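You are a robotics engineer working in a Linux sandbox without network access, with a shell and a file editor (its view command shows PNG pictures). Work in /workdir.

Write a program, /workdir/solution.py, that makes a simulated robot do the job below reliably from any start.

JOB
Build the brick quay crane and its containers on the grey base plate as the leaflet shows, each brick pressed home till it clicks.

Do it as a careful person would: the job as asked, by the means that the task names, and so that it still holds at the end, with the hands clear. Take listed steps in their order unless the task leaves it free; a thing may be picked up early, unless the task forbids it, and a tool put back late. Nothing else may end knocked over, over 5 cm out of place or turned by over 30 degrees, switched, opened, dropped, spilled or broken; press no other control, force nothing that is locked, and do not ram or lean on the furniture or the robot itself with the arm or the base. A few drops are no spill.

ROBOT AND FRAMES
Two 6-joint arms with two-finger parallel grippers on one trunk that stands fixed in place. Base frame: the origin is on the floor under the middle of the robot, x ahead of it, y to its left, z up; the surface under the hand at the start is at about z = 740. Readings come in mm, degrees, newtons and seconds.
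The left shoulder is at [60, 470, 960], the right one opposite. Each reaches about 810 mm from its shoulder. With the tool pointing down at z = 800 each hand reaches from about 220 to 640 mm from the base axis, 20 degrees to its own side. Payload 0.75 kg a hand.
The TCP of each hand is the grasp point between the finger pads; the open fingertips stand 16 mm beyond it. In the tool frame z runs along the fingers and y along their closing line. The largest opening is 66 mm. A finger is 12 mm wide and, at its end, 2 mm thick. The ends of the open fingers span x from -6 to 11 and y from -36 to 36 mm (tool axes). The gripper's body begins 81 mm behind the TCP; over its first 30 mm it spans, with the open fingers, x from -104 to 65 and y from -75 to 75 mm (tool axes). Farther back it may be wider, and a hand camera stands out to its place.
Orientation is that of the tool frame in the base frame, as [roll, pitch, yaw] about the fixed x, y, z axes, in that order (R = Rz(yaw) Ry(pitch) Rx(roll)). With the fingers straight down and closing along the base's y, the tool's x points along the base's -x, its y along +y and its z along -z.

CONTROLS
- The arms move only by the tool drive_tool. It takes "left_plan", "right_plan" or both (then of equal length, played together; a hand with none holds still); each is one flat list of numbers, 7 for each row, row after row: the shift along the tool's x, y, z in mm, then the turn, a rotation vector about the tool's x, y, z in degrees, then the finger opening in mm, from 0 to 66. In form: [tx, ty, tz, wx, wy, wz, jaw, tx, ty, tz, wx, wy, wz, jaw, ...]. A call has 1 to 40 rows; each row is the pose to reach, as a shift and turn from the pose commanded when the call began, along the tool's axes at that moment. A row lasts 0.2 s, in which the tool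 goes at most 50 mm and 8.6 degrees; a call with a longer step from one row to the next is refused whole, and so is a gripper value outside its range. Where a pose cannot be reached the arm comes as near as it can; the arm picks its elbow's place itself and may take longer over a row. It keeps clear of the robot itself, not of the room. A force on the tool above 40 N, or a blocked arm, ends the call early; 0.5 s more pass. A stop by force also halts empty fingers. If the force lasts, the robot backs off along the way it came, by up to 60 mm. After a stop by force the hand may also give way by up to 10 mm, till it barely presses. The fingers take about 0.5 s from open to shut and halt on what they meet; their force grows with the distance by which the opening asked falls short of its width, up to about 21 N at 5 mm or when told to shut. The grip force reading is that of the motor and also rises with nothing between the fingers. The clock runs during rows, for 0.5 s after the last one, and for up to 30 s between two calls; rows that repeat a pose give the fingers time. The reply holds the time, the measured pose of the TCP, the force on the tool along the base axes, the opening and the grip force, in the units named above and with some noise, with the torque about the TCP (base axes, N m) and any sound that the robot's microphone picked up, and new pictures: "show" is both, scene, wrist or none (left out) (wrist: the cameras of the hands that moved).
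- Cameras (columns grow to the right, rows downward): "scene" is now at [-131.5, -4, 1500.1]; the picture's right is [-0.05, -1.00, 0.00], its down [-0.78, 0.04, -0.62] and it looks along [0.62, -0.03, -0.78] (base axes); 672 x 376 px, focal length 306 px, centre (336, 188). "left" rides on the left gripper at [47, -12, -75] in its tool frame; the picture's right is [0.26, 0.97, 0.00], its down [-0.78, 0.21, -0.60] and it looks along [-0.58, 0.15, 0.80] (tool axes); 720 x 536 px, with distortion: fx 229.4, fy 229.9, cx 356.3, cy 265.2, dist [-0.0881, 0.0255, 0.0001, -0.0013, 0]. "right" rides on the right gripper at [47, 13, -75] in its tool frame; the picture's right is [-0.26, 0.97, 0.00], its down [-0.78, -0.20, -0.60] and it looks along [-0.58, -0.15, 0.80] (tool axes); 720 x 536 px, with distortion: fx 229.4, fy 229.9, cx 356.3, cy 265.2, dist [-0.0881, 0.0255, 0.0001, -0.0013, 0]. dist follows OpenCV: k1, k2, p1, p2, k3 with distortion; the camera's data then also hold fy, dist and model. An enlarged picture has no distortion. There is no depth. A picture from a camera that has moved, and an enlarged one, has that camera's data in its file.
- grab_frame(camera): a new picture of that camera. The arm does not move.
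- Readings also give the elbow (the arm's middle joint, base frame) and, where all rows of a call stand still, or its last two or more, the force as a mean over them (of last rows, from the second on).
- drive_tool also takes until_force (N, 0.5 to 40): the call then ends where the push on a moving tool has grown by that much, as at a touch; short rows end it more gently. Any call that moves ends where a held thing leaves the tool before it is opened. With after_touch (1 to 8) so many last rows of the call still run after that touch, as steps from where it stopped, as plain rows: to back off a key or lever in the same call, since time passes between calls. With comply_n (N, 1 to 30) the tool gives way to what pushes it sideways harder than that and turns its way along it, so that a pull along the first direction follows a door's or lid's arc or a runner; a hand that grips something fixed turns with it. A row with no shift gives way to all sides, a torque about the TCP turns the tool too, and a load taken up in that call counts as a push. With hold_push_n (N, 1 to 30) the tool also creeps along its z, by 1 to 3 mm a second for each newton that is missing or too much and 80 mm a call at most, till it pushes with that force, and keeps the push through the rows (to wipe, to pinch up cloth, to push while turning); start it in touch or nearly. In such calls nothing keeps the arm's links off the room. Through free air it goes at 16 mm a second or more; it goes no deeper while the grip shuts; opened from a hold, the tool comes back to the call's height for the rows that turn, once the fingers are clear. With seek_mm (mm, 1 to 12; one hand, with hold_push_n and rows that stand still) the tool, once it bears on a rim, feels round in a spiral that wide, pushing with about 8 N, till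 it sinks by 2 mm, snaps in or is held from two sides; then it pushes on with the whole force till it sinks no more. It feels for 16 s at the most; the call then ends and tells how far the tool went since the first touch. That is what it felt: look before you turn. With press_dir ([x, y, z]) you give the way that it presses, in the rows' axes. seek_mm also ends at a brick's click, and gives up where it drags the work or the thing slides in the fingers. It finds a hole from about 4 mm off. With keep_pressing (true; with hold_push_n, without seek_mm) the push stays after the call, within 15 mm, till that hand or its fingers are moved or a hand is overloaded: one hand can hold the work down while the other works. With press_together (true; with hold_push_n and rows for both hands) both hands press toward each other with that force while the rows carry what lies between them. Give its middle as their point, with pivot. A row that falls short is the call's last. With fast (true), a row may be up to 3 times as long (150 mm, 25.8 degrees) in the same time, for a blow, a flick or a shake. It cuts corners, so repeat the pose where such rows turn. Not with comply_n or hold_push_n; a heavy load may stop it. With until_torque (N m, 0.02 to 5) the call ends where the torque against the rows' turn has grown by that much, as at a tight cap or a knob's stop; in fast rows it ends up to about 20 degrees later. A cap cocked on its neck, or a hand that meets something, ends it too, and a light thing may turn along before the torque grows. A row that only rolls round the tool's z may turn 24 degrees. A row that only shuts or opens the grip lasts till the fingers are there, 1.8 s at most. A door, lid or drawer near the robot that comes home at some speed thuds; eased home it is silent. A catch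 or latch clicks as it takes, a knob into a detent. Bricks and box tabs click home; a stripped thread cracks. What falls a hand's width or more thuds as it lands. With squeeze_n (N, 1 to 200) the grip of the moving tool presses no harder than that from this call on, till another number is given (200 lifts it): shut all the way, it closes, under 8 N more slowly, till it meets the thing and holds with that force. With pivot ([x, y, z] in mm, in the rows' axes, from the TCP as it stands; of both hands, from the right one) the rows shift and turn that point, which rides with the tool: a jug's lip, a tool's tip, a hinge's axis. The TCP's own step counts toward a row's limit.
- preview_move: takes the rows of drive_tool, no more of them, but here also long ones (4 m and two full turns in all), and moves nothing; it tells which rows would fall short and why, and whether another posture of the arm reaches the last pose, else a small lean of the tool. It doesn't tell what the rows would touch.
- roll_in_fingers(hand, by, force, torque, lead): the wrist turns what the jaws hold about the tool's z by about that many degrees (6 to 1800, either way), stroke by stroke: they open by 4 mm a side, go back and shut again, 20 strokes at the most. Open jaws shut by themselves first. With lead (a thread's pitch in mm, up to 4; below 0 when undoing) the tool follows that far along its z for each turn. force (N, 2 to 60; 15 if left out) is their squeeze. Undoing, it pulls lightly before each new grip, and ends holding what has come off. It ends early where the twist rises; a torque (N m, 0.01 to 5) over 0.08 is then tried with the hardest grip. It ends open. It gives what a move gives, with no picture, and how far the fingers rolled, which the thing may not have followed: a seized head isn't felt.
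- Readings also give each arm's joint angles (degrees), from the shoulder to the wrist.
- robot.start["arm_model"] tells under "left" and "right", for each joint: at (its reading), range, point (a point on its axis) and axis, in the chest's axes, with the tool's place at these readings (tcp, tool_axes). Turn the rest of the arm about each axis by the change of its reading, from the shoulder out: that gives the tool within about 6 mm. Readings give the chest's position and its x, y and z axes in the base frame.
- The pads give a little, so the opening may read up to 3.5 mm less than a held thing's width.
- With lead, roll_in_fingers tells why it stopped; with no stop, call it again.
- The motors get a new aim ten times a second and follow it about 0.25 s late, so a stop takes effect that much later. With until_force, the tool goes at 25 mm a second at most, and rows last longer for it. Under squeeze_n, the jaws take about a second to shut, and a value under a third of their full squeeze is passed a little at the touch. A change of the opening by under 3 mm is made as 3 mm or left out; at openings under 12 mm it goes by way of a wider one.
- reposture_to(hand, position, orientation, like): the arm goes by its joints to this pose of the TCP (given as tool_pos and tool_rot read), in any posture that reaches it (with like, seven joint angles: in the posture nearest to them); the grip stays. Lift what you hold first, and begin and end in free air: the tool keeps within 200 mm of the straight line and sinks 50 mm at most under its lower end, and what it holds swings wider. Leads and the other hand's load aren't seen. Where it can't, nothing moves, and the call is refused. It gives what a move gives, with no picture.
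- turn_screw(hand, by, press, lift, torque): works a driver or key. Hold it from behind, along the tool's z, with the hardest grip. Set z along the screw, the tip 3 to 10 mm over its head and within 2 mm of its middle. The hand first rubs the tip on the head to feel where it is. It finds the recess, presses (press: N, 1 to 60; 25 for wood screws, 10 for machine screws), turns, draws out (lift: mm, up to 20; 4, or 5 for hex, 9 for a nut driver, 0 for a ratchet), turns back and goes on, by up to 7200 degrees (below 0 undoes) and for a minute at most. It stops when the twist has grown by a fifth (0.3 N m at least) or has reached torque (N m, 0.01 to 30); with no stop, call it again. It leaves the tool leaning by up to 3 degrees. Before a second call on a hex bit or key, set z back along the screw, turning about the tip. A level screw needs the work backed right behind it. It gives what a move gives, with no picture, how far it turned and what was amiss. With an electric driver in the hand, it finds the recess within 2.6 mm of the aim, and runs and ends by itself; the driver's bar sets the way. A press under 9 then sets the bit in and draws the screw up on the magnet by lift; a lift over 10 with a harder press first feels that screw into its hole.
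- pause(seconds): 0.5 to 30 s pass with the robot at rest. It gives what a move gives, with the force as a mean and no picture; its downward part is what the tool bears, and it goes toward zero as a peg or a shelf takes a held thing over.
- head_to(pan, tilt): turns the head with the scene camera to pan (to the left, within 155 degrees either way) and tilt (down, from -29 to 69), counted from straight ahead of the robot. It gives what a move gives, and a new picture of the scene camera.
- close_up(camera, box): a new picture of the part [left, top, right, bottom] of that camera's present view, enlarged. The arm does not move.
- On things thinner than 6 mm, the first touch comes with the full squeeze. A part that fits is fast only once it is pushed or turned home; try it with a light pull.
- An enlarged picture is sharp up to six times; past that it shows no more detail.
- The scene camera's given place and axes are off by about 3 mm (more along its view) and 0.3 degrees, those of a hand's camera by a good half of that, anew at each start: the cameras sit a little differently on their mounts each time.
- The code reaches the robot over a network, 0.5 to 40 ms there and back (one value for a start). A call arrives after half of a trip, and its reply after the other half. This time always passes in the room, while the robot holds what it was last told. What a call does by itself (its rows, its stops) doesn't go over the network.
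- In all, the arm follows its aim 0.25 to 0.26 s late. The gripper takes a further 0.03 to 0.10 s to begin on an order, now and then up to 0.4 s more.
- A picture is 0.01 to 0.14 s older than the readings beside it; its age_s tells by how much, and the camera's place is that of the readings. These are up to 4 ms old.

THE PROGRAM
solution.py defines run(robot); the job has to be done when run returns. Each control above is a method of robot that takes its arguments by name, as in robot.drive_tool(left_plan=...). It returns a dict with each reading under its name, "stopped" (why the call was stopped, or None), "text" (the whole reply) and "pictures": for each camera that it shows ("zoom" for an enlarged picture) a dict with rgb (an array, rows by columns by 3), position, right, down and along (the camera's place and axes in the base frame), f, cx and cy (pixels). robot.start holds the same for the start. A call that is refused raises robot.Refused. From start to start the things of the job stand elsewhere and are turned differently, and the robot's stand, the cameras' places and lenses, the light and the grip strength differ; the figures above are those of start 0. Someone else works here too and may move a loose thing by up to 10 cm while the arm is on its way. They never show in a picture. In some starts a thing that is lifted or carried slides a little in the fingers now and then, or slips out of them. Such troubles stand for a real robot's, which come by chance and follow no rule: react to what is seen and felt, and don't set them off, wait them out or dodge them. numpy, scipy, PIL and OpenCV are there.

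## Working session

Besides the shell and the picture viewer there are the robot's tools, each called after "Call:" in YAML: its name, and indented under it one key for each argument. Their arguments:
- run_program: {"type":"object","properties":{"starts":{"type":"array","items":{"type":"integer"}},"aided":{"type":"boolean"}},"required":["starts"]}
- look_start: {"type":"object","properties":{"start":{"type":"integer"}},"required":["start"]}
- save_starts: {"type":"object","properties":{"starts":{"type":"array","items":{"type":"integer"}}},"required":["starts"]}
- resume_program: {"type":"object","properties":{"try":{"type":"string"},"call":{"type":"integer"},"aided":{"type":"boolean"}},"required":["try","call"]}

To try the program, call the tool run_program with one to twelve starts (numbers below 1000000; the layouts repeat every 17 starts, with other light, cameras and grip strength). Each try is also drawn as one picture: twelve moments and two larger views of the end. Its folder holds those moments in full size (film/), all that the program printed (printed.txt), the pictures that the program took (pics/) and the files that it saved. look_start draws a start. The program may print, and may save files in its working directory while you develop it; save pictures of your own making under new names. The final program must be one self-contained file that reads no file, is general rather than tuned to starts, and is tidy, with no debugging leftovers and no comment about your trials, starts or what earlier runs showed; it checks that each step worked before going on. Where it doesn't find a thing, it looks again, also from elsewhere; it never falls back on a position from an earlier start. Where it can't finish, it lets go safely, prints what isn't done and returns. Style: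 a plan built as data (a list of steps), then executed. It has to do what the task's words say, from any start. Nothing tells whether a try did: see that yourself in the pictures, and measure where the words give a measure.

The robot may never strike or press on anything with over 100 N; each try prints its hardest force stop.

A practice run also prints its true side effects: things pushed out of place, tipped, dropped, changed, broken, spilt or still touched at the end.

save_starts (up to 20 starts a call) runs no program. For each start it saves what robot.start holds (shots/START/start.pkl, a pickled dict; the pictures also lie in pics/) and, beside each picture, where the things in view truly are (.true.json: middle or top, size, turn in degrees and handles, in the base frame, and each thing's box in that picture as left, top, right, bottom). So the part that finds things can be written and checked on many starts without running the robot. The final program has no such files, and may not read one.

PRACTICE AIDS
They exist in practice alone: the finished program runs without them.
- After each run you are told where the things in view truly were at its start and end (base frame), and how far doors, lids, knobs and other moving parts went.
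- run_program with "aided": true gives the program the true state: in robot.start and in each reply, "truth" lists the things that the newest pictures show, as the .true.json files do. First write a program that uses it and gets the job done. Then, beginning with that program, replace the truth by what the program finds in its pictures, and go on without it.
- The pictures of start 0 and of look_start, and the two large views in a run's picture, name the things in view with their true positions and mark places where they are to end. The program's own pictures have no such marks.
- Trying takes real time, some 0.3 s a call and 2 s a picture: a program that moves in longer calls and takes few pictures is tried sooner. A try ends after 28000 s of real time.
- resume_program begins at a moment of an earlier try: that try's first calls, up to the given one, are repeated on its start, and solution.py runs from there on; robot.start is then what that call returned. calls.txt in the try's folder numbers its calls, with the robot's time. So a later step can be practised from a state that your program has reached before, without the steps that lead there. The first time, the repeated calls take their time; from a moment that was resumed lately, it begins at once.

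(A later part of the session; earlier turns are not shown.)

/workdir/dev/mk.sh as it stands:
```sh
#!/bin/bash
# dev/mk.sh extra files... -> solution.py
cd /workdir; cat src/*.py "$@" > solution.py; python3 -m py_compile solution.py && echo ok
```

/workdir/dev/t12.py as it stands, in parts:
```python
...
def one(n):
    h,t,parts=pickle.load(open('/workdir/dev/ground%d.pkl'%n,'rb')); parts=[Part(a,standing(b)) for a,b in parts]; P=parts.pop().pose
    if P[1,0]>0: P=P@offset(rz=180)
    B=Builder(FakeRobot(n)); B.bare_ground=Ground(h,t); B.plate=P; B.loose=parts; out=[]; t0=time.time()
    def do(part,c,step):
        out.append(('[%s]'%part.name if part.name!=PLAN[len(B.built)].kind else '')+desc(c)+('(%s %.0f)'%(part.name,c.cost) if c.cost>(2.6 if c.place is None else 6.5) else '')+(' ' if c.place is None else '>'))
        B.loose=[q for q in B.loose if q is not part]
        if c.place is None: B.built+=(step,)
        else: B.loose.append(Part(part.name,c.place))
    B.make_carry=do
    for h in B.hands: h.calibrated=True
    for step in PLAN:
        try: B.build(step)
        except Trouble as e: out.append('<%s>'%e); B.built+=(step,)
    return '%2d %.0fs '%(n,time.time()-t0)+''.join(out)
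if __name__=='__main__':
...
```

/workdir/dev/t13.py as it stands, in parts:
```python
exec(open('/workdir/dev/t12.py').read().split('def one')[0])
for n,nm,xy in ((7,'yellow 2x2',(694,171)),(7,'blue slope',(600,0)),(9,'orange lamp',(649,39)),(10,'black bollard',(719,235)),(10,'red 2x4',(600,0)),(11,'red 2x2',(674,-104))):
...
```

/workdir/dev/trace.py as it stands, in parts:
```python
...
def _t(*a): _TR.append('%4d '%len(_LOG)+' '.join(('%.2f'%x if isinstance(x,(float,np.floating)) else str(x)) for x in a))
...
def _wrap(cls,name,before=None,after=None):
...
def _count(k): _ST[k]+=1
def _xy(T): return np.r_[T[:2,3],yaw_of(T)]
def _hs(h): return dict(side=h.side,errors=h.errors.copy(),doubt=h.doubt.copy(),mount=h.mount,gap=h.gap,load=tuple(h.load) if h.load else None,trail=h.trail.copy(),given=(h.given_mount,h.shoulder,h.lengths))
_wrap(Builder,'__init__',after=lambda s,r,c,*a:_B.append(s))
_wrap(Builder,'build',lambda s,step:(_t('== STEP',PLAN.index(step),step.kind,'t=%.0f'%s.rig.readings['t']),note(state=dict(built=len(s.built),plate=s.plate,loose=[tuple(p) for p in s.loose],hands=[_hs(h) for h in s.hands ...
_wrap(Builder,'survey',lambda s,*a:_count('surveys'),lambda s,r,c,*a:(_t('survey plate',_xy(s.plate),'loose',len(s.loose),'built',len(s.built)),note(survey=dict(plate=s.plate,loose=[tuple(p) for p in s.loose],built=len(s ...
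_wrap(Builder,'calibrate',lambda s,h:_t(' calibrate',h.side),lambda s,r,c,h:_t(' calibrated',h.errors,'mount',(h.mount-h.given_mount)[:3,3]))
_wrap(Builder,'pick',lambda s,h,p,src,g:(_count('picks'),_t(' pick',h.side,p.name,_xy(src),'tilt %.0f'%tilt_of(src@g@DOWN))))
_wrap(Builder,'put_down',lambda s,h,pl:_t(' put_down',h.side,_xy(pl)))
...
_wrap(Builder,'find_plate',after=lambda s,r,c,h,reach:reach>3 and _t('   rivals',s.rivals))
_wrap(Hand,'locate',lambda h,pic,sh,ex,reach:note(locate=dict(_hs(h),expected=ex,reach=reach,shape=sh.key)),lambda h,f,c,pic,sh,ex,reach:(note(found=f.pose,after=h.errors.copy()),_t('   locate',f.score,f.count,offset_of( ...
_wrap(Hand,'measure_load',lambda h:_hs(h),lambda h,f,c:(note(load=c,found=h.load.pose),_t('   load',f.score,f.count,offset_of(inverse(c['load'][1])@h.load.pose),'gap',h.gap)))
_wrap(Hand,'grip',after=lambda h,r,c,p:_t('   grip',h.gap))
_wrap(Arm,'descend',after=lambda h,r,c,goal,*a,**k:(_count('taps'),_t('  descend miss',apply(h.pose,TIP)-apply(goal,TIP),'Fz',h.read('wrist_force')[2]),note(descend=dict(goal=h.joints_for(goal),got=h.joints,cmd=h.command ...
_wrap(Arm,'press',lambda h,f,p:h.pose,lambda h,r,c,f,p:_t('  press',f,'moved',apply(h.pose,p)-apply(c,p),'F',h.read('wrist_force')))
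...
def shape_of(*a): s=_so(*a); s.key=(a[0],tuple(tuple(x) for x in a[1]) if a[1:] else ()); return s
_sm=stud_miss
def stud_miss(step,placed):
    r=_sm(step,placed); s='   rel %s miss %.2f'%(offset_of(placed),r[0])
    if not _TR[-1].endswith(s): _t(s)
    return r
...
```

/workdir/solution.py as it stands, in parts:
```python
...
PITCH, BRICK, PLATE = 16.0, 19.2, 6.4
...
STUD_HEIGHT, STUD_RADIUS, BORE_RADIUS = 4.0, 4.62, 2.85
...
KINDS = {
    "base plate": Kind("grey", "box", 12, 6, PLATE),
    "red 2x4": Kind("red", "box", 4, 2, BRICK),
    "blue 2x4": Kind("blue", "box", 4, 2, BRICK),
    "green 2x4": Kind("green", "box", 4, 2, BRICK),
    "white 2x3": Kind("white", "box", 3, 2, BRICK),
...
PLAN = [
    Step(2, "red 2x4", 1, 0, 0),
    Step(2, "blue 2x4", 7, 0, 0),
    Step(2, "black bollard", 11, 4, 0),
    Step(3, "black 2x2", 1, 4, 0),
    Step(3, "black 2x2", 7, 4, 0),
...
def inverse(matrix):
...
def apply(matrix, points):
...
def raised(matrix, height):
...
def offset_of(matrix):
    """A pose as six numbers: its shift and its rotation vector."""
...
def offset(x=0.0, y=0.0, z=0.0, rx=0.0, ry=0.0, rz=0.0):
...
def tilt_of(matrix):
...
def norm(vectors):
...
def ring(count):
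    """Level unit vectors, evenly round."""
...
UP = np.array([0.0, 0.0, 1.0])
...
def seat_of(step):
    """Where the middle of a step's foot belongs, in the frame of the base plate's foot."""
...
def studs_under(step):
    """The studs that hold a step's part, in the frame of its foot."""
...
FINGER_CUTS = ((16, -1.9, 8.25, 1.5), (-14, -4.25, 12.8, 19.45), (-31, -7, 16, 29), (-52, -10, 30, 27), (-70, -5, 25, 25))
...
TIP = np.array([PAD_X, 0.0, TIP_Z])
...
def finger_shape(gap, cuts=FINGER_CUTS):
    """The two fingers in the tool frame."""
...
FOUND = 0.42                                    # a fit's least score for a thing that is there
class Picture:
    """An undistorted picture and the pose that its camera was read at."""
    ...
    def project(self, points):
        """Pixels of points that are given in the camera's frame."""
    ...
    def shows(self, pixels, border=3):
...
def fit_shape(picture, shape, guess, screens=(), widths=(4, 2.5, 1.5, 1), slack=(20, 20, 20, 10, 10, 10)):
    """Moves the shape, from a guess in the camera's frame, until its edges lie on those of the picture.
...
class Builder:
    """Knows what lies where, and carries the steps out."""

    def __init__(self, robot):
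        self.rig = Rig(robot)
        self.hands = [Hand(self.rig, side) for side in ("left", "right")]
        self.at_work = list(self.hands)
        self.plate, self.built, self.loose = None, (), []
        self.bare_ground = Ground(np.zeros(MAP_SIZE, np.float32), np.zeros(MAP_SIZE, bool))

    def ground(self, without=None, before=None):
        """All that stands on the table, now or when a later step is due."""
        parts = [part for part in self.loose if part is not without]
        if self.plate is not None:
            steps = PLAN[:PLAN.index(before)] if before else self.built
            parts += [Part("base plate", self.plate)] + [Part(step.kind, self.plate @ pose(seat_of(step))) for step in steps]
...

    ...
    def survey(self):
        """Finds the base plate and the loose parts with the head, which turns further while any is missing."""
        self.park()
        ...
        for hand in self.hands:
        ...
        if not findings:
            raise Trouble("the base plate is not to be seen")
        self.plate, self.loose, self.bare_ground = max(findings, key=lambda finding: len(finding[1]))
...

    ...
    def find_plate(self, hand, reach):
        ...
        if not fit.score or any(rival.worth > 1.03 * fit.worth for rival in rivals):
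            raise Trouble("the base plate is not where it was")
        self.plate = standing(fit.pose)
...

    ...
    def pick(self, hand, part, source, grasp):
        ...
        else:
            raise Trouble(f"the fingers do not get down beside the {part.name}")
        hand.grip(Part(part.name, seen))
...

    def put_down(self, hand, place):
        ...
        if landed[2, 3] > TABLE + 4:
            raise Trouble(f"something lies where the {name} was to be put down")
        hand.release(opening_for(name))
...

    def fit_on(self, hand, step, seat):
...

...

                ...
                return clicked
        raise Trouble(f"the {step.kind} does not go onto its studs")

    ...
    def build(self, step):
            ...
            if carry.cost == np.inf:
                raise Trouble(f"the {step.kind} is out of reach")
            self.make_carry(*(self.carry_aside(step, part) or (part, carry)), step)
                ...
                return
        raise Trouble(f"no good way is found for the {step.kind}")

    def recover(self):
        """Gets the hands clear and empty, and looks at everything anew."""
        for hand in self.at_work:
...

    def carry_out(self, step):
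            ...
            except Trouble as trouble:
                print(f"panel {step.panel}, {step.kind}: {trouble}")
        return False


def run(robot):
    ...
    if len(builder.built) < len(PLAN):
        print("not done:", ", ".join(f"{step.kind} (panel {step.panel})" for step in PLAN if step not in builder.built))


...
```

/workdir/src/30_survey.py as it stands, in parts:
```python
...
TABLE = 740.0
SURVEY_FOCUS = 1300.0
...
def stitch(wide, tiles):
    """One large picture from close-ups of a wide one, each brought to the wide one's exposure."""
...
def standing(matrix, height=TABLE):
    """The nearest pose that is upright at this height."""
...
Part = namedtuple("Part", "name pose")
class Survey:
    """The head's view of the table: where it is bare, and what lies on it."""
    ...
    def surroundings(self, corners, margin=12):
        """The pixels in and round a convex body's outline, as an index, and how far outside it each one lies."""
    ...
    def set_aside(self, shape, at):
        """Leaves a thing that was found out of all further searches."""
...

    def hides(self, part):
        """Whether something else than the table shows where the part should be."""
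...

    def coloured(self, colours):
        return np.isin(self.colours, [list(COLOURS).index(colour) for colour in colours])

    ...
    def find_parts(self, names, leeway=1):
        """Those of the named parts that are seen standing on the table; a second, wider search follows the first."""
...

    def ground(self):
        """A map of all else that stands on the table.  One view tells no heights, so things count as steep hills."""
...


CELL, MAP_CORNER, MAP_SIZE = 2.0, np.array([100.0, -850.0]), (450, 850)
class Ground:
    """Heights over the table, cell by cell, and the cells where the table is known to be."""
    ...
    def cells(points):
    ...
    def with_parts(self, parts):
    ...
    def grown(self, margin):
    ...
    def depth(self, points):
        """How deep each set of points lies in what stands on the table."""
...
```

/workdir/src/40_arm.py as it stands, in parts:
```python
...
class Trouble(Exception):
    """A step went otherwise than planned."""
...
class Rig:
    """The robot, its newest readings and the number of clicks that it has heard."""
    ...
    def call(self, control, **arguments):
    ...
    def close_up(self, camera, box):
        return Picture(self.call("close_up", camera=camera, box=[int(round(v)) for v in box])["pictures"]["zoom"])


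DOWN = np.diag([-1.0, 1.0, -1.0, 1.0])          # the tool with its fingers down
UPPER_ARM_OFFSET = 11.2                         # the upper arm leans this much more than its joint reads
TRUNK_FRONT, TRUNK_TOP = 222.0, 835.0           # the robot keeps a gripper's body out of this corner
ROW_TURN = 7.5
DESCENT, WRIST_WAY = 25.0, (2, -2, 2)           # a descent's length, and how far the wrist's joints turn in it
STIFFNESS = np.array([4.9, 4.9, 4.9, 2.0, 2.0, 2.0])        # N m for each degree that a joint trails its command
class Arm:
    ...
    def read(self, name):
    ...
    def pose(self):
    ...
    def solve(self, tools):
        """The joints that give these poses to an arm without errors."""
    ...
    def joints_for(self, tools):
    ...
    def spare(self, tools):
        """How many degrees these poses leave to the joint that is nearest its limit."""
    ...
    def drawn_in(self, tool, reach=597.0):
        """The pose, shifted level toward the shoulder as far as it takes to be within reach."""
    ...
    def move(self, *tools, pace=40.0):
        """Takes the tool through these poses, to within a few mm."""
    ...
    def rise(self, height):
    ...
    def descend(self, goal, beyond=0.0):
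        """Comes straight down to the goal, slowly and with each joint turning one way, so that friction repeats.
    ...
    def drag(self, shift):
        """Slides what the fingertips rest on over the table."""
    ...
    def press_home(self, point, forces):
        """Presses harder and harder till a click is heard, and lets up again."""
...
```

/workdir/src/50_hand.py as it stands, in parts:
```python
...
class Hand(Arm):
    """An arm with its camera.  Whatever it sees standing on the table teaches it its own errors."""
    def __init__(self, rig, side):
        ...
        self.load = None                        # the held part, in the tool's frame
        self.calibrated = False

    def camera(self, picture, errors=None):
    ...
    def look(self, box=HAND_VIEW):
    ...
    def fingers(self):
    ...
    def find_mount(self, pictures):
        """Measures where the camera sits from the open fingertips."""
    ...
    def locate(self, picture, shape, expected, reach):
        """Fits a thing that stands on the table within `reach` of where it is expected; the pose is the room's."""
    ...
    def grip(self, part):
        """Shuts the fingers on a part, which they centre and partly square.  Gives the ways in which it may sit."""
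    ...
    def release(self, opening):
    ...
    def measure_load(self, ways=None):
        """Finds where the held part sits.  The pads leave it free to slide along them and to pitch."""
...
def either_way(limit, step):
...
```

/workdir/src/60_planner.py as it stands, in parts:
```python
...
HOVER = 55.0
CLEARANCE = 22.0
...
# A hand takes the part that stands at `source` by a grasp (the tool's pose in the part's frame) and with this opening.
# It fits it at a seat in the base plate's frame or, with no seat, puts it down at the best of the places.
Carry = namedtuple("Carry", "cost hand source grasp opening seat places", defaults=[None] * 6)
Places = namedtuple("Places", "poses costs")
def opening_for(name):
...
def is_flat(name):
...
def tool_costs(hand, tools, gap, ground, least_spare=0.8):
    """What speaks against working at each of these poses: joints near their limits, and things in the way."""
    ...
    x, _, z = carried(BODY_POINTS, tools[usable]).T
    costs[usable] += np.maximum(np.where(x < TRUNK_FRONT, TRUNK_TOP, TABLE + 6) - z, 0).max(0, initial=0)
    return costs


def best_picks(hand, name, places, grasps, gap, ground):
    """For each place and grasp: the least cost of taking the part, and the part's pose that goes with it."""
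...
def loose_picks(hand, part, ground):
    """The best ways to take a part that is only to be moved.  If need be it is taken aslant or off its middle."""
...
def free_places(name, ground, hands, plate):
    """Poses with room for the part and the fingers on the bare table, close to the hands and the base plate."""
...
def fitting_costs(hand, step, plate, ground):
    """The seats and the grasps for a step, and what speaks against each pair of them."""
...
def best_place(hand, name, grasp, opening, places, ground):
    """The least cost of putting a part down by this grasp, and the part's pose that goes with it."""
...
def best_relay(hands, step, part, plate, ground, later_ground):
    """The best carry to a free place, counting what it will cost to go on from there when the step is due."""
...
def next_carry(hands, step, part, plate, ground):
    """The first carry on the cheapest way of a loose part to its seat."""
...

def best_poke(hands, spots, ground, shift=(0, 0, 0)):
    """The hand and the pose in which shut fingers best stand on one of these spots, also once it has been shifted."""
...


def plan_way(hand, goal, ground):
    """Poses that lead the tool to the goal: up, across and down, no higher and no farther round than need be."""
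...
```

```bash
cd /workdir && cat > src/70_builder.py <<'EOF'
# ---------------------------------------------------------------------------------------------- building

HEAD_VIEWS = ((-6, 52), (-18, 54), (8, 50))
ON_STUDS = 3.9                                  # a part that rests on the studs' tops is this high over its seat
ALIGNED = 0.58                                  # the studs surely take a part from this far off
NUDGES = np.vstack([np.zeros((2, 3)), 0.6 * ring(4)])
TAPS, CARRIES, ATTEMPTS = 16, 10, 7


def stud_miss(hand, step, target):
    """How far beside its stud the held part's worst socket is, and how high the sockets are over the seat."""
    shifts = apply(inverse(target) @ hand.pose @ hand.load.pose, studs_under(step)) - studs_under(step)
    return norm(shifts[:, :2]).max(), shifts[:, 2].mean()


def forces_for(name):
    """How hard a held part is pressed; any harder and it would slide in the fingers."""
    kind = KINDS[name]
    return (11, 17) if kind.width == 1 else (12, 20) if kind.length == 2 or is_flat(name) else (12, 20, 26)


class Builder:
    """Knows what lies where, and carries the steps out."""

    def __init__(self, robot):
        self.rig = Rig(robot)
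        self.hands = [Hand(self.rig, side) for side in ("left", "right")]
        self.at_work = list(self.hands)
        self.plate, self.built, self.loose = None, (), []
        self.bare_ground = Ground(np.zeros(MAP_SIZE, np.float32), np.zeros(MAP_SIZE, bool))
        self.pressed = False                    # whether the next step's part may be stuck on its studs
        self.clicks = 0                         # the clicks that had been heard before it was brought there

    def ground(self, without=None, before=None):
        """All that stands on the table, now or when a later step is due."""
        parts = [part for part in self.loose if part is not without]
        if self.plate is not None:
            steps = PLAN[:PLAN.index(before)] if before else self.built
            parts += [Part("base plate", self.plate)]
            parts += [Part(step.kind, self.plate @ pose(seat_of(step))) for step in steps]
        return self.bare_ground.with_parts(parts)

    def things(self):
        plate = shape_of("base plate", self.built), self.plate
        return [plate] + [(shape_of(part.name), part.pose) for part in self.loose]

    def forget(self, part):
        self.loose = [other for other in self.loose if other is not part]

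    # ------------------------------------------------------------------ getting about

    def travel(self, hand, goal):
        self.park(but=hand)
        self.at_work = [hand]
        hand.move(*plan_way(hand, hand.drawn_in(goal), self.ground()))

    def park(self, but=None):
        for hand in [hand for hand in self.at_work if hand is not but]:
            hand.move(*plan_way(hand, offset(330, hand.shoulder[1], TABLE + 350) @ DOWN, self.ground()))
            self.at_work.remove(hand)

    # ------------------------------------------------------------------ looking

    def survey(self):
        """Finds the base plate and the loose parts with the head, which turns further while any is missing."""
        self.park()
        names = [step.kind for step in PLAN[len(self.built) + self.pressed:]]
        for hand in self.hands:
            if hand.load:
                names.remove(hand.load.name)
        findings = []
        for pan, tilt in HEAD_VIEWS:
            survey = Survey(self.rig.head_picture(pan, tilt))
            plate = survey.find_plate(self.built)
            if plate is not None:
                parts = survey.find_parts(names) if names else []
                findings.append((plate, parts + survey.hidden_parts(names, parts, self.loose), survey.ground()))
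                if len(findings[-1][1]) == len(names):
                    break
        if not findings:
            raise Trouble("the base plate is not to be seen")
        self.plate, self.loose, self.bare_ground = max(findings, key=lambda finding: len(finding[1]))
        if not self.built and self.plate[1, 0] > 0:
            self.plate = self.plate @ offset(rz=180)        # the leaflet's front is the side toward the robot

    def search(self, name):
        """Looks for a part with the hands' cameras, first behind the crane, where the head cannot see."""
        for spot in [self.plate[:2, 3] + (80, 0), *product((300, 430, 560), (-350, -120, 120, 350))]:
            hand = min(self.hands, key=lambda hand: norm(spot - hand.shoulder[:2]))
            self.calibrate(hand)
            hand.jaw = 66.0
            self.travel(hand, offset(*spot, TABLE + 200) @ DOWN)
            picture = hand.look()
            picture.pose = hand.camera(picture)
            survey = Survey(picture)
            for shape, at in self.things() + [(finger_shape(66, FINGER_CUTS[:3]), hand.pose)]:
                survey.set_aside(shape, at)
            found = survey.find_parts([name])
            if found:
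                self.loose += found
                return
        raise Trouble(f"no {name} is to be seen")

    def calibrate(self, hand):
        """Shows the hand's camera the base plate and some of the parts from four sides, unless it has seen them."""
        if hand.calibrated:
            return
        hand.jaw, pictures, ground = 66.0, [], self.ground().grown(CLEARANCE)
        spots = np.array([at[:2, 3] for _, at in self.things()])
        costs = norm(spots - hand.shoulder[:2]) / 100 - 2 * (np.arange(len(spots)) == 0)
        for yaw in np.sign(hand.shoulder[1]) * np.array([0, 40, -50, -120]):
            views = np.array([hand.drawn_in(offset(*spot, TABLE + 115, rz=yaw) @ DOWN, 560) for spot in spots])
            best = np.argmin(costs + tool_costs(hand, views, 66, ground))
            costs += 3 * (norm(spots - spots[best]) < 70)
            self.travel(hand, views[best])
            pictures.append(hand.look())
        hand.find_mount(pictures)
        for picture in pictures:
            camera = hand.camera(picture)
            for shape, at in sorted(self.things(), key=lambda thing: norm((camera - thing[1])[:3, 3]))[:8]:
                if picture.shows(picture.project(apply(inverse(camera) @ at, 10 * UP)), 40):
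                    hand.locate(picture, shape, at, 6)
        hand.calibrated = True

    def find_part(self, hand, part, expected, reach):
        """The part's pose as this hand sees it.  A part that is not there is forgotten."""
        fit = hand.locate(hand.look(), shape_of(part.name), standing(expected, part.pose[2, 3]), reach)
        if not fit.score:
            self.forget(part)
            raise Trouble(f"the {part.name} is not where it was")
        part.pose[:] = standing(fit.pose, part.pose[2, 3])
        return fit.pose

    def find_plate(self, hand, picture, reach):
        """The base plate as this hand sees it.  Its studs look alike, so it must fit no better one stud farther on."""
        shape = shape_of("base plate", self.built)
        fit = hand.locate(picture, shape, self.plate, reach)
        seen_at = inverse(hand.camera(picture)) @ fit.pose
        rivals = [fit_shape(picture, shape, seen_at @ pose(PITCH * way), hand.screens(), (1,), (1, 1, *[0.1] * 4))
                  for way in ring(4) if reach > 3]
        if not fit.score or any(rival.worth > 1.03 * fit.worth for rival in rivals):
            raise Trouble("the base plate is not where it was")
        self.plate = standing(fit.pose)
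        return fit.pose

    def find_seat(self, hand, seat, reach):
        """The seat's pose as this hand sees it, measured together with the hand's load."""
        target = self.find_plate(hand, hand.look(), reach) @ seat
        if hand.measure_load().score < FOUND - 0.1 or hand.overhang > 2:
            raise Trouble(f"the {hand.load.name} sits badly in the fingers")
        return target

    def looks_home(self, hand, step):
        """Whether the hand, from above, sees the step's part right at its seat."""
        picture = hand.look()
        plate = inverse(hand.camera(picture)) @ self.find_plate(hand, picture, 4)
        seat, screens = plate @ pose(seat_of(step)), hand.screens() + [(shape_of("base plate", self.built), plate)]
        fit = fit_shape(picture, shape_of(step.kind), seat, screens, slack=(3, 3, 0.05, 0.1, 0.1, 1))
        self.home = fit.score, fit.count, offset_of(inverse(seat) @ fit.pose)
        return fit.score > FOUND and norm((fit.pose - seat)[:3, 3]) < 0.6

    # ------------------------------------------------------------------ handling

    def pick(self, part, carry):
        """Takes the part, unless it is seen to stand so that the carry has to be planned anew."""
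        hand, grasp, flat = carry.hand, carry.grasp, is_flat(part.name)
        hand.jaw = carry.opening
        self.travel(hand, raised(carry.source @ grasp, HOVER))
        seen = self.find_part(hand, part, carry.source, 10)
        if KINDS[part.name].width == 1:
            seen = pose(seen[:3, 3], carry.source[:3, :3])
        moved = offset_of(inverse(carry.source) @ seen)
        if norm(moved[:2]) > 6 or abs(moved[5]) > 8 or hand.spare(seen @ grasp) < 0:
            return False
        for allowed in (1.5, 2.0, 2.5, 3.0):
            hand.descend(seen @ grasp, 1.0 * flat)
            seen = pose(self.find_part(hand, part, seen, 3)[:3, 3], seen[:3, :3])
            along, across, above = apply(inverse(seen) @ hand.pose, TIP) - apply(grasp, TIP)
            if max(abs(along), abs(across) / 2, abs(above) * (1.4 if flat else 0.7)) < allowed:
                break
        else:
            raise Trouble(f"the fingers do not get down beside the {part.name}")
        ways = hand.grip(Part(part.name, seen))
        self.forget(part)
        hand.rise(HOVER)
        hand.measure_load(ways)
        return True

    def put_down(self, hand, opening, places):
        name, grasp = hand.load.name, inverse(hand.load.pose)
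        opening = min(max(opening, round(hand.gap) + 12), 66)
        _, place = best_place(hand, name, grasp, opening, places, self.ground())
        self.travel(hand, raised(place @ grasp, HOVER))
        hand.measure_load()
        place = raised(place, max(hand.overhang, 0))
        for allowed in (1.5, 3.0, 6.0):
            hand.descend(place @ inverse(hand.load.pose), 1.0)
            landed = hand.pose @ hand.load.pose
            if landed[2, 3] < place[2, 3] + allowed:
                break
        else:
            raise Trouble(f"something lies where the {name} was to be put down")
        hand.release(opening)
        self.loose.append(Part(name, standing(landed)))
        hand.rise(HOVER)

    def set_on_studs(self, hand, step, seat, target):
        """Sets the held part lightly on its studs, as often as it takes to meet them.  Gives its height then."""
        for tap in range(TAPS):
            allowed = ALIGNED + 0.025 * tap
            hand.descend(target @ offset(z=ON_STUDS) @ inverse(hand.load.pose), 1.7)
            if tap % 3 == 0 or stud_miss(hand, step, target)[0] < allowed + 0.4:
                target = self.find_seat(hand, seat, 2)
                aside, above = stud_miss(hand, step, target)
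                if aside < allowed and above < ON_STUDS + 1.5 or self.rig.clicks > self.clicks:
                    return above
        raise Trouble(f"the {step.kind} does not come to rest over its studs")

    def fit_on(self, hand, step, seat):
        """Presses the held part on, till it clicks or has at least sunk onto its studs, and lets go of it."""
        self.travel(hand, raised(self.plate @ seat, 35) @ inverse(hand.load.pose))
        target, self.clicks = self.find_seat(hand, seat, 5), self.rig.clicks
        for nudge in map(pose, NUDGES):
            before = self.set_on_studs(hand, step, seat @ nudge, target @ nudge)
            self.pressed = True
            if hand.press_home(apply(hand.load.pose, studs_under(step).mean(0)), forces_for(step.kind)):
                break
            target = self.find_seat(hand, seat, 2)
            aside, above = stud_miss(hand, step, target)
            if aside < 1 and above < max(before - 0.9, ON_STUDS - 0.7) or self.rig.clicks > self.clicks:
                break
            self.pressed = False
        else:
            raise Trouble(f"the {step.kind} does not go onto its studs")
        hand.release(opening_for(step.kind) - 4)
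        hand.rise(45)
        self.looks_home(hand, step)

    def poke(self, spot, shift=np.zeros(3)):
        """Stands a hand's shut fingers on a spot that is given in the base plate's frame."""
        hand, tool = best_poke(self.hands, self.plate @ pose(spot), self.ground(), shift)
        tool = inverse(self.plate) @ tool
        self.calibrate(hand)
        hand.jaw = 0.0
        self.travel(hand, raised(self.plate @ tool, 35))
        hand.descend(self.find_plate(hand, hand.look(), 5) @ tool, 1.0)
        return hand

    def push_home(self, step):
        """Pushes on a part's top, over each group of studs that holds it, till it clicks."""
        kind, studs = KINDS[step.kind], studs_under(step)
        groups = [studs] * 2 if kind.length <= 4 else [studs[:4], studs[-4:], studs] * 2
        for group in groups:
            hand = self.poke(seat_of(step) + group.mean(0) + (6 * (kind.form == "slope"), 0, kind.height + 1.5))
            clicked = hand.press_home(TIP, (14, 22, 28, 34)[:2 + len(group) // 4])
            hand.rise(40)
            if clicked:
                return True
        return self.looks_home(hand, step)

    def settle(self, step):
        """A part that was pressed on is built once it is home; if it won't go home, it is a loose part again."""
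        if self.rig.clicks > self.clicks or self.push_home(step):
            self.built += (step,)
        else:
            self.loose.append(Part(step.kind, raised(self.plate @ pose(seat_of(step)), ON_STUDS)))
        self.pressed = False

    def draw_plate_in(self, step):
        """Slides the base plate nearer if the hands cannot reach the step's seat."""
        shift = plate_shift(self.hands, PLAN[PLAN.index(step):], self.plate, self.bare_ground, self.loose)
        if shift.any():
            hand = self.poke(PLATE * UP, shift)
            hand.drag(shift)
            hand.rise(HOVER)
            self.plate = pose(shift) @ self.plate
            self.survey()

    # ------------------------------------------------------------------ the steps

    def carry_aside(self, step, chosen):
        """A part that this step would wall in, if there is one, and the carry that takes it away."""
        def pick_cost(part, before):
            return min(loose_picks(hand, part, self.ground(part, before))[0].cost for hand in self.hands)

        later = PLAN[PLAN.index(step) + 1:]
        for part in self.loose:
            due = [other for other in later if other.kind == part.name]
            if due and part is not chosen and norm((part.pose - self.plate @ pose(seat_of(step)))[:2, 3]) < 150:
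                cost = pick_cost(part, later[0])
                if cost > 2.5 and cost > pick_cost(part, step) + 0.5:
                    grounds = self.ground(part), self.ground(part, due[-1])
                    carry = best_relay(self.hands, due[-1], part, self.plate, *grounds)
                    if carry.cost < np.inf:
                        return part, carry
        return None

    def choose_carry(self, step):
        if all(part.name != step.kind for part in self.loose):
            self.search(step.kind)
        options = [(part, next_carry(self.hands, step, part, self.plate, self.ground(part)))
                   for part in self.loose if part.name == step.kind]
        part, carry = min(options, key=lambda option: (option[0].pose[2, 3] == TABLE, option[1].cost
                                                       + norm((option[0].pose - self.plate)[:2, 3]) / 300))
        if carry.cost == np.inf:
            raise Trouble(f"the {step.kind} is out of reach")
        return self.carry_aside(step, part) or (part, carry)

    def make_carry(self, part, carry, step):
        if not carry.hand.calibrated:
            self.calibrate(carry.hand)
        elif self.pick(part, carry):
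            if carry.seat is None:
                self.put_down(carry.hand, carry.opening, carry.places)
            else:
                self.fit_on(carry.hand, step, carry.seat)

    def build(self, step):
        self.draw_plate_in(step)
        for _ in range(CARRIES):
            if not self.pressed:
                self.make_carry(*self.choose_carry(step), step)
            if self.pressed:
                self.settle(step)
            if step in self.built:
                return
        raise Trouble(f"no good way is found for the {step.kind}")

    def recover(self):
        """Gets the hands clear and empty, and looks at everything anew."""
        for hand in self.at_work:
            if hand.load and (self.pressed or hand.gap < 8):
                hand.release(opening_for(hand.load.name) - 4)
            hand.rise(40)
        self.survey()
        for hand in self.hands:
            if hand.load:
                poses = free_places(hand.load.name, self.ground(), self.hands, self.plate)
                self.put_down(hand, opening_for(hand.load.name), Places(poses, np.zeros(len(poses))))

    def carry_out(self, step):
        for hand in self.hands:
            hand.shunned = []
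        for attempt in range(ATTEMPTS):
            try:
                if attempt or self.plate is None:
                    self.recover()
                self.build(step)
                return True
            except Trouble as trouble:
                print(f"panel {step.panel}, {step.kind}: {trouble}")
                for hand in self.at_work:
                    hand.shunned.append(hand.pose)
        return False

    def finish(self):
        for _ in range(3):
            with suppress(Trouble):
                return self.recover()


def run(robot):
    builder = Builder(robot)
    for step in PLAN:
        if not builder.carry_out(step):
            break
    builder.finish()
    left = PLAN[len(builder.built):]
    if left:
        print("not done:", ", ".join(f"{step.kind} (panel {step.panel})" for step in left))
EOF
python3 - <<'EOF'
p='src/40_arm.py'; s=open(p).read()
s=s.replace('''["pictures"]["zoom"])
''','''["pictures"]["zoom"])

    def head_picture(self, pan, tilt):
        wide = Picture(self.call("head_to", pan=pan, tilt=tilt)["pictures"]["scene"])
        tile = wide.size * wide.f / SURVEY_FOCUS
        centres = [wide.centre + 0.97 * tile * shift for shift in product((-1, 0, 1), (-0.5, 0.5))]
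        return stitch(wide, [self.close_up("scene", np.r_[at - tile / 2, at + tile / 2]) for at in centres])
''')
open(p,'w').write(s)

p='src/30_survey.py'; s=open(p).read()
a=s.index("    def hides(self, part)"); b=s.index("    def coloured")
s=s[:a]+s[b:]
s=s.replace('''    def ground(self):''','''    def hidden_parts(self, names, found, known):
        """Parts that were known before and are not found now, where something else than the table shows."""
        hidden = []
        for part in known:
            alike = [other for other in found + hidden if other.name == part.name]
            pixels, outside = self.surroundings(apply(part.pose, shape_of(part.name).hulls[0]))
            if (len(alike) < names.count(part.name) and all(norm((other.pose - part.pose)[:3, 3]) > 25 for other in alike)
                    and np.sum(self.table[pixels][outside < 0]) <= 0.6 * np.sum(outside < 0)):
                hidden.append(part)
                self.set_aside(shape_of(part.name), part.pose)
        return hidden

    def ground(self):''')
open(p,'w').write(s)

p='src/50_hand.py'; s=open(p).read()
s=s.replace("        self.calibrated = False\n","        self.shunned = []                       # poses at which something has lately gone wrong\n        self.calibrated = False\n")
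open(p,'w').write(s)

p='src/60_planner.py'; s=open(p).read()
s=s.replace("""max(0, initial=0)
    return costs
""","""max(0, initial=0)
    for shunned in hand.shunned:
        costs += 2 * ((norm((tools - shunned)[..., :2, 3]) < 25) & (norm((tools - shunned)[..., :3, 0]) < 0.4))
    return costs
""")
a=s.index("def best_poke"); b=s.index("def plan_way")
s=s[:a]+'''def best_poke(hands, spot, ground, shift):
    """The hand and the pose in which shut fingers best stand on a spot, also once it has been shifted."""
    options = np.array(list(product(range(0, 360, 90), either_way(30, 6), either_way(14, 7))))
    tools = spot @ np.array([offset(rz=yaw) @ offset(rx=roll) @ offset(ry=lean) @ DOWN @ pose(-TIP)
                             for yaw, lean, roll in options])
    costs = np.array([tool_costs(hand, raised(tools, STUD_HEIGHT + 3), 0, ground, 3)
                      + 100 * (hand.spare(pose(shift) @ tools) < 3)
                      + norm(hand.joints_for(tools) - hand.joints) / 200 for hand in hands])
    costs += (options[:, 1] / 13) ** 2 + (options[:, 2] / 6) ** 2
    which, best = np.unravel_index(costs.argmin(), costs.shape)
    return hands[which], tools[best]


def plate_shift(hands, steps, plate, ground, loose):
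    """How the base plate is best shifted for these steps; not at all while the first one's seat is within reach."""
    def reach_cost(step, shift):
        return min(20, *(fitting_costs(hand, step, pose(shift) @ plate, ground)[2].min() for hand in hands))

    def cost(shift):
        covered = foot + shift
        return (sum(reach_cost(step, shift) for step in steps) + norm(shift) / 15 + crowd.depth(covered) / 20
                + 100 * np.mean(~crowd.table[crowd.cells(covered)]))

    if reach_cost(steps[0], np.zeros(3)) < 6:
        return np.zeros(3)
    foot, crowd = apply(plate, shape_of("base plate").edges[::7, :3] * (1.1, 1.2, 0)), ground.with_parts(loose)
    return min([np.zeros(3)] + [length * way for length in (25, 45, 70, 100) for way in ring(12)], key=cost)


'''+s[b:]
open(p,'w').write(s)

p='dev/t12.py'; s=open(p).read()
s=s.replace("c.place is None","c.seat is not None").replace("Part(part.name,c.place)","Part(part.name,best_place(c.hand,part.name,c.grasp,c.opening,c.places,B.ground())[1])")
s=s.replace("    B.make_carry=do\n","""    B.make_carry=do
    def dp(step):
        sh=plate_shift(B.hands,PLAN[PLAN.index(step):],B.plate,B.bare_ground,B.loose)
        if sh.any(): hd,T=best_poke(B.hands,B.plate@pose(PLATE*UP),B.ground(),sh); out.append('{drag %s %s %.0f}'%(sh,hd.side,tilt_of(T@DOWN))); B.plate=pose(sh)@B.plate
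    B.draw_plate_in=dp
""")
open(p,'w').write(s)

p='dev/trace.py'; s=open(p).read()
a=s.index("_wrap(Builder,'pick'"); b=s.index("_wrap(Hand,'locate'")
s=s[:a]+'''def _desc(k):
    g=k.grasp; return 'lean %.0f roll %.0f twist %.0f open %d cost %.1f'%(np.degrees(np.arctan2(g[2,0],-g[2,2])),np.degrees(np.arcsin(g[2,1])),np.degrees(np.arctan(-g[0,1]/g[1,1])),k.opening,k.cost)
_wrap(Builder,'pick',lambda s,p,k:(_count('picks'),_t(' pick',k.hand.side,p.name,_xy(k.source),_desc(k))),lambda s,r,c,*a:r or _t(' replan'))
_wrap(Builder,'put_down',lambda s,h,*a:_t(' put_down',h.side),lambda s,r,c,*a:_t(' put',_xy(s.loose[-1].pose)))
_wrap(Builder,'fit_on',lambda s,h,*a:_t(' fit_on',h.side),lambda s,r,c,*a:_t(' fitted',s.rig.clicks>s.clicks))
_wrap(Builder,'push_home',lambda s,*a:(_count('pushes'),_t(' push_home')),lambda s,r,c,*a:_t(' pushed',r))
_wrap(Builder,'looks_home',after=lambda s,r,c,*a:_t('   home',r,*s.home))
_wrap(Builder,'search',lambda s,n:_t(' search',n))
_wrap(Arm,'drag',lambda h,sh:_t(' drag',h.side,sh))
'''+s[b:]
s=s.replace("_wrap(Hand,'measure_load',lambda h:_hs(h),lambda h,f,c:","_wrap(Hand,'measure_load',lambda h,*a:_hs(h),lambda h,f,c,*a:").replace("'gap',h.gap)))","'gap',h.gap,'over %.1f'%h.overhang)))")
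s=s.replace("""def stud_miss(step,placed):
    r=_sm(step,placed);""","""def stud_miss(hand,step,target):
    placed=inverse(target)@hand.pose@hand.load.pose; r=_sm(hand,step,target);""")
s=s.replace("cmd=h.command","cmd=h.solve(h.aim)").replace("loose=[tuple(p) for p in s.loose]","loose=[(p.name,p.pose.copy()) for p in s.loose]")
open(p,'w').write(s)
EOF
python3 dev/t12.py; dev/mk.sh dev/trace.py; python3 -m pyflakes solution.py 2>&1 | head
```

```text
 0 11s R12r7>R R R R-6 L36>R L12 R12 R-6 R R-6 L>R L>R6 R-6 L>R R L-24>R L>R-6 L-12>R R 
 1 11s R-6 R L6>R L12 L>R L6 R R-6 R [yellow beam]L-24a>R-6 L36r7(yellow 2x2 7)>R6 R R-6 L>R R L>R L-24r7>R-6 L>R L>R 
 2 5s R-12 R R6 R-12 R L6 L18r7>R R-12 R [white roof]L24>R-6 R L>R6 R-6 L>R R R L18 L>R L12>R 
 3 8s R R R R R12 L>R R R R R L-12>R L>R R L6>R R L24>R L30>R L>R R-36>R 
 4 6s R R L24>R6 R-12 R-6 L>R L>R R-12 R-6 R-12 L36r7>R-6 {drag [-21.65 -12.5    0.  ] right 9}L>R R L6>R R L>R L24>R R L>R 
 5 10s R R R18 L12 L-36r7>R L6 L>R R-6 R R-6 R-12 [blue slope]R-24r7>L18 R-6 L18 R L>R R-6 L18 R12 
 6 5s R R R12 R-6 R12 L-12 R6 R R R L6>R L>R R L>R R L>R R L24>R L>R 
 7 7s R R L>R R R-12 L6>R R R R L>R L-48r14t22(yellow 2x2 22)>R L>R R L>R R R-12 L-48r14(blue slope 10)>R L>R L>R 
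 8 8s R R R R-6 L>R L>R L30>R R-6 R R-6 L-18r7>R L24a>R [black drum]R12r7>R-6 R18 R L>R R R R12 
 9 7s R R L>R R L>R R R R R R R R6 R R R R R-6 R18(black drum 3) L-54r7(orange lamp 12)>R 
10 9s L-42r7t42(red 2x4 11)>L R L-42r7>R L6 R-12 L L>R L6 R12 R>L6 R18 L18 R18>L6 L18 R42>R6 L>R6 L12 L18 L>R6 
11 6s R R R R R L-12r7>R R R R R R R R R-54r7(red 2x2 13)>R R R R R R 
12 15s R R L>R L12 R L12 R18r7>R R-6 R R-6 L-12>R L18 R-6 L18 R12 R R-18 L>R R 
13 5s R24>R R R R R12 L6 L12>R R R R L-18>R L12a>R R L>R R R6 L12 R12 L>R 
14 5s R R L30>R R R12 R L>R R R R L>R L12>R R L36r7>R R12 R-18 R R R 
15 12s R R R R R L>R R-48r7(white 2x3 7)>R R R R R18(yellow 2x2 3) R12 R L>R R R R6 L>R R 
16 7s R R R R R L18 L>R R R R R12 L>R R R12 R R-12 Lr7>R R R-36>R 
ok
python3.13: No module named pyflakes
```

```bash
cd /workdir && python3 - <<'EOF'
p='src/70_builder.py'; s=open(p).read()
s=s.replace("""        part.pose[:] = standing(fit.pose, part.pose[2, 3])
        return fit.pose
""","""        part.pose[:] = standing(fit.pose, part.pose[2, 3])
        return fit.pose if KINDS[part.name].width > 1 else pose(fit.pose[:3, 3], expected[:3, :3])
""")
s=s.replace("""        if KINDS[part.name].width == 1:
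            seen = pose(seen[:3, 3], carry.source[:3, :3])
""","")
s=s.replace("seen = pose(self.find_part(hand, part, seen, 3)[:3, 3], seen[:3, :3])","seen = self.find_part(hand, part, seen, 3)")
open(p,'w').write(s)
EOF
dev/mk.sh dev/trace.py
```

```text
ok
```

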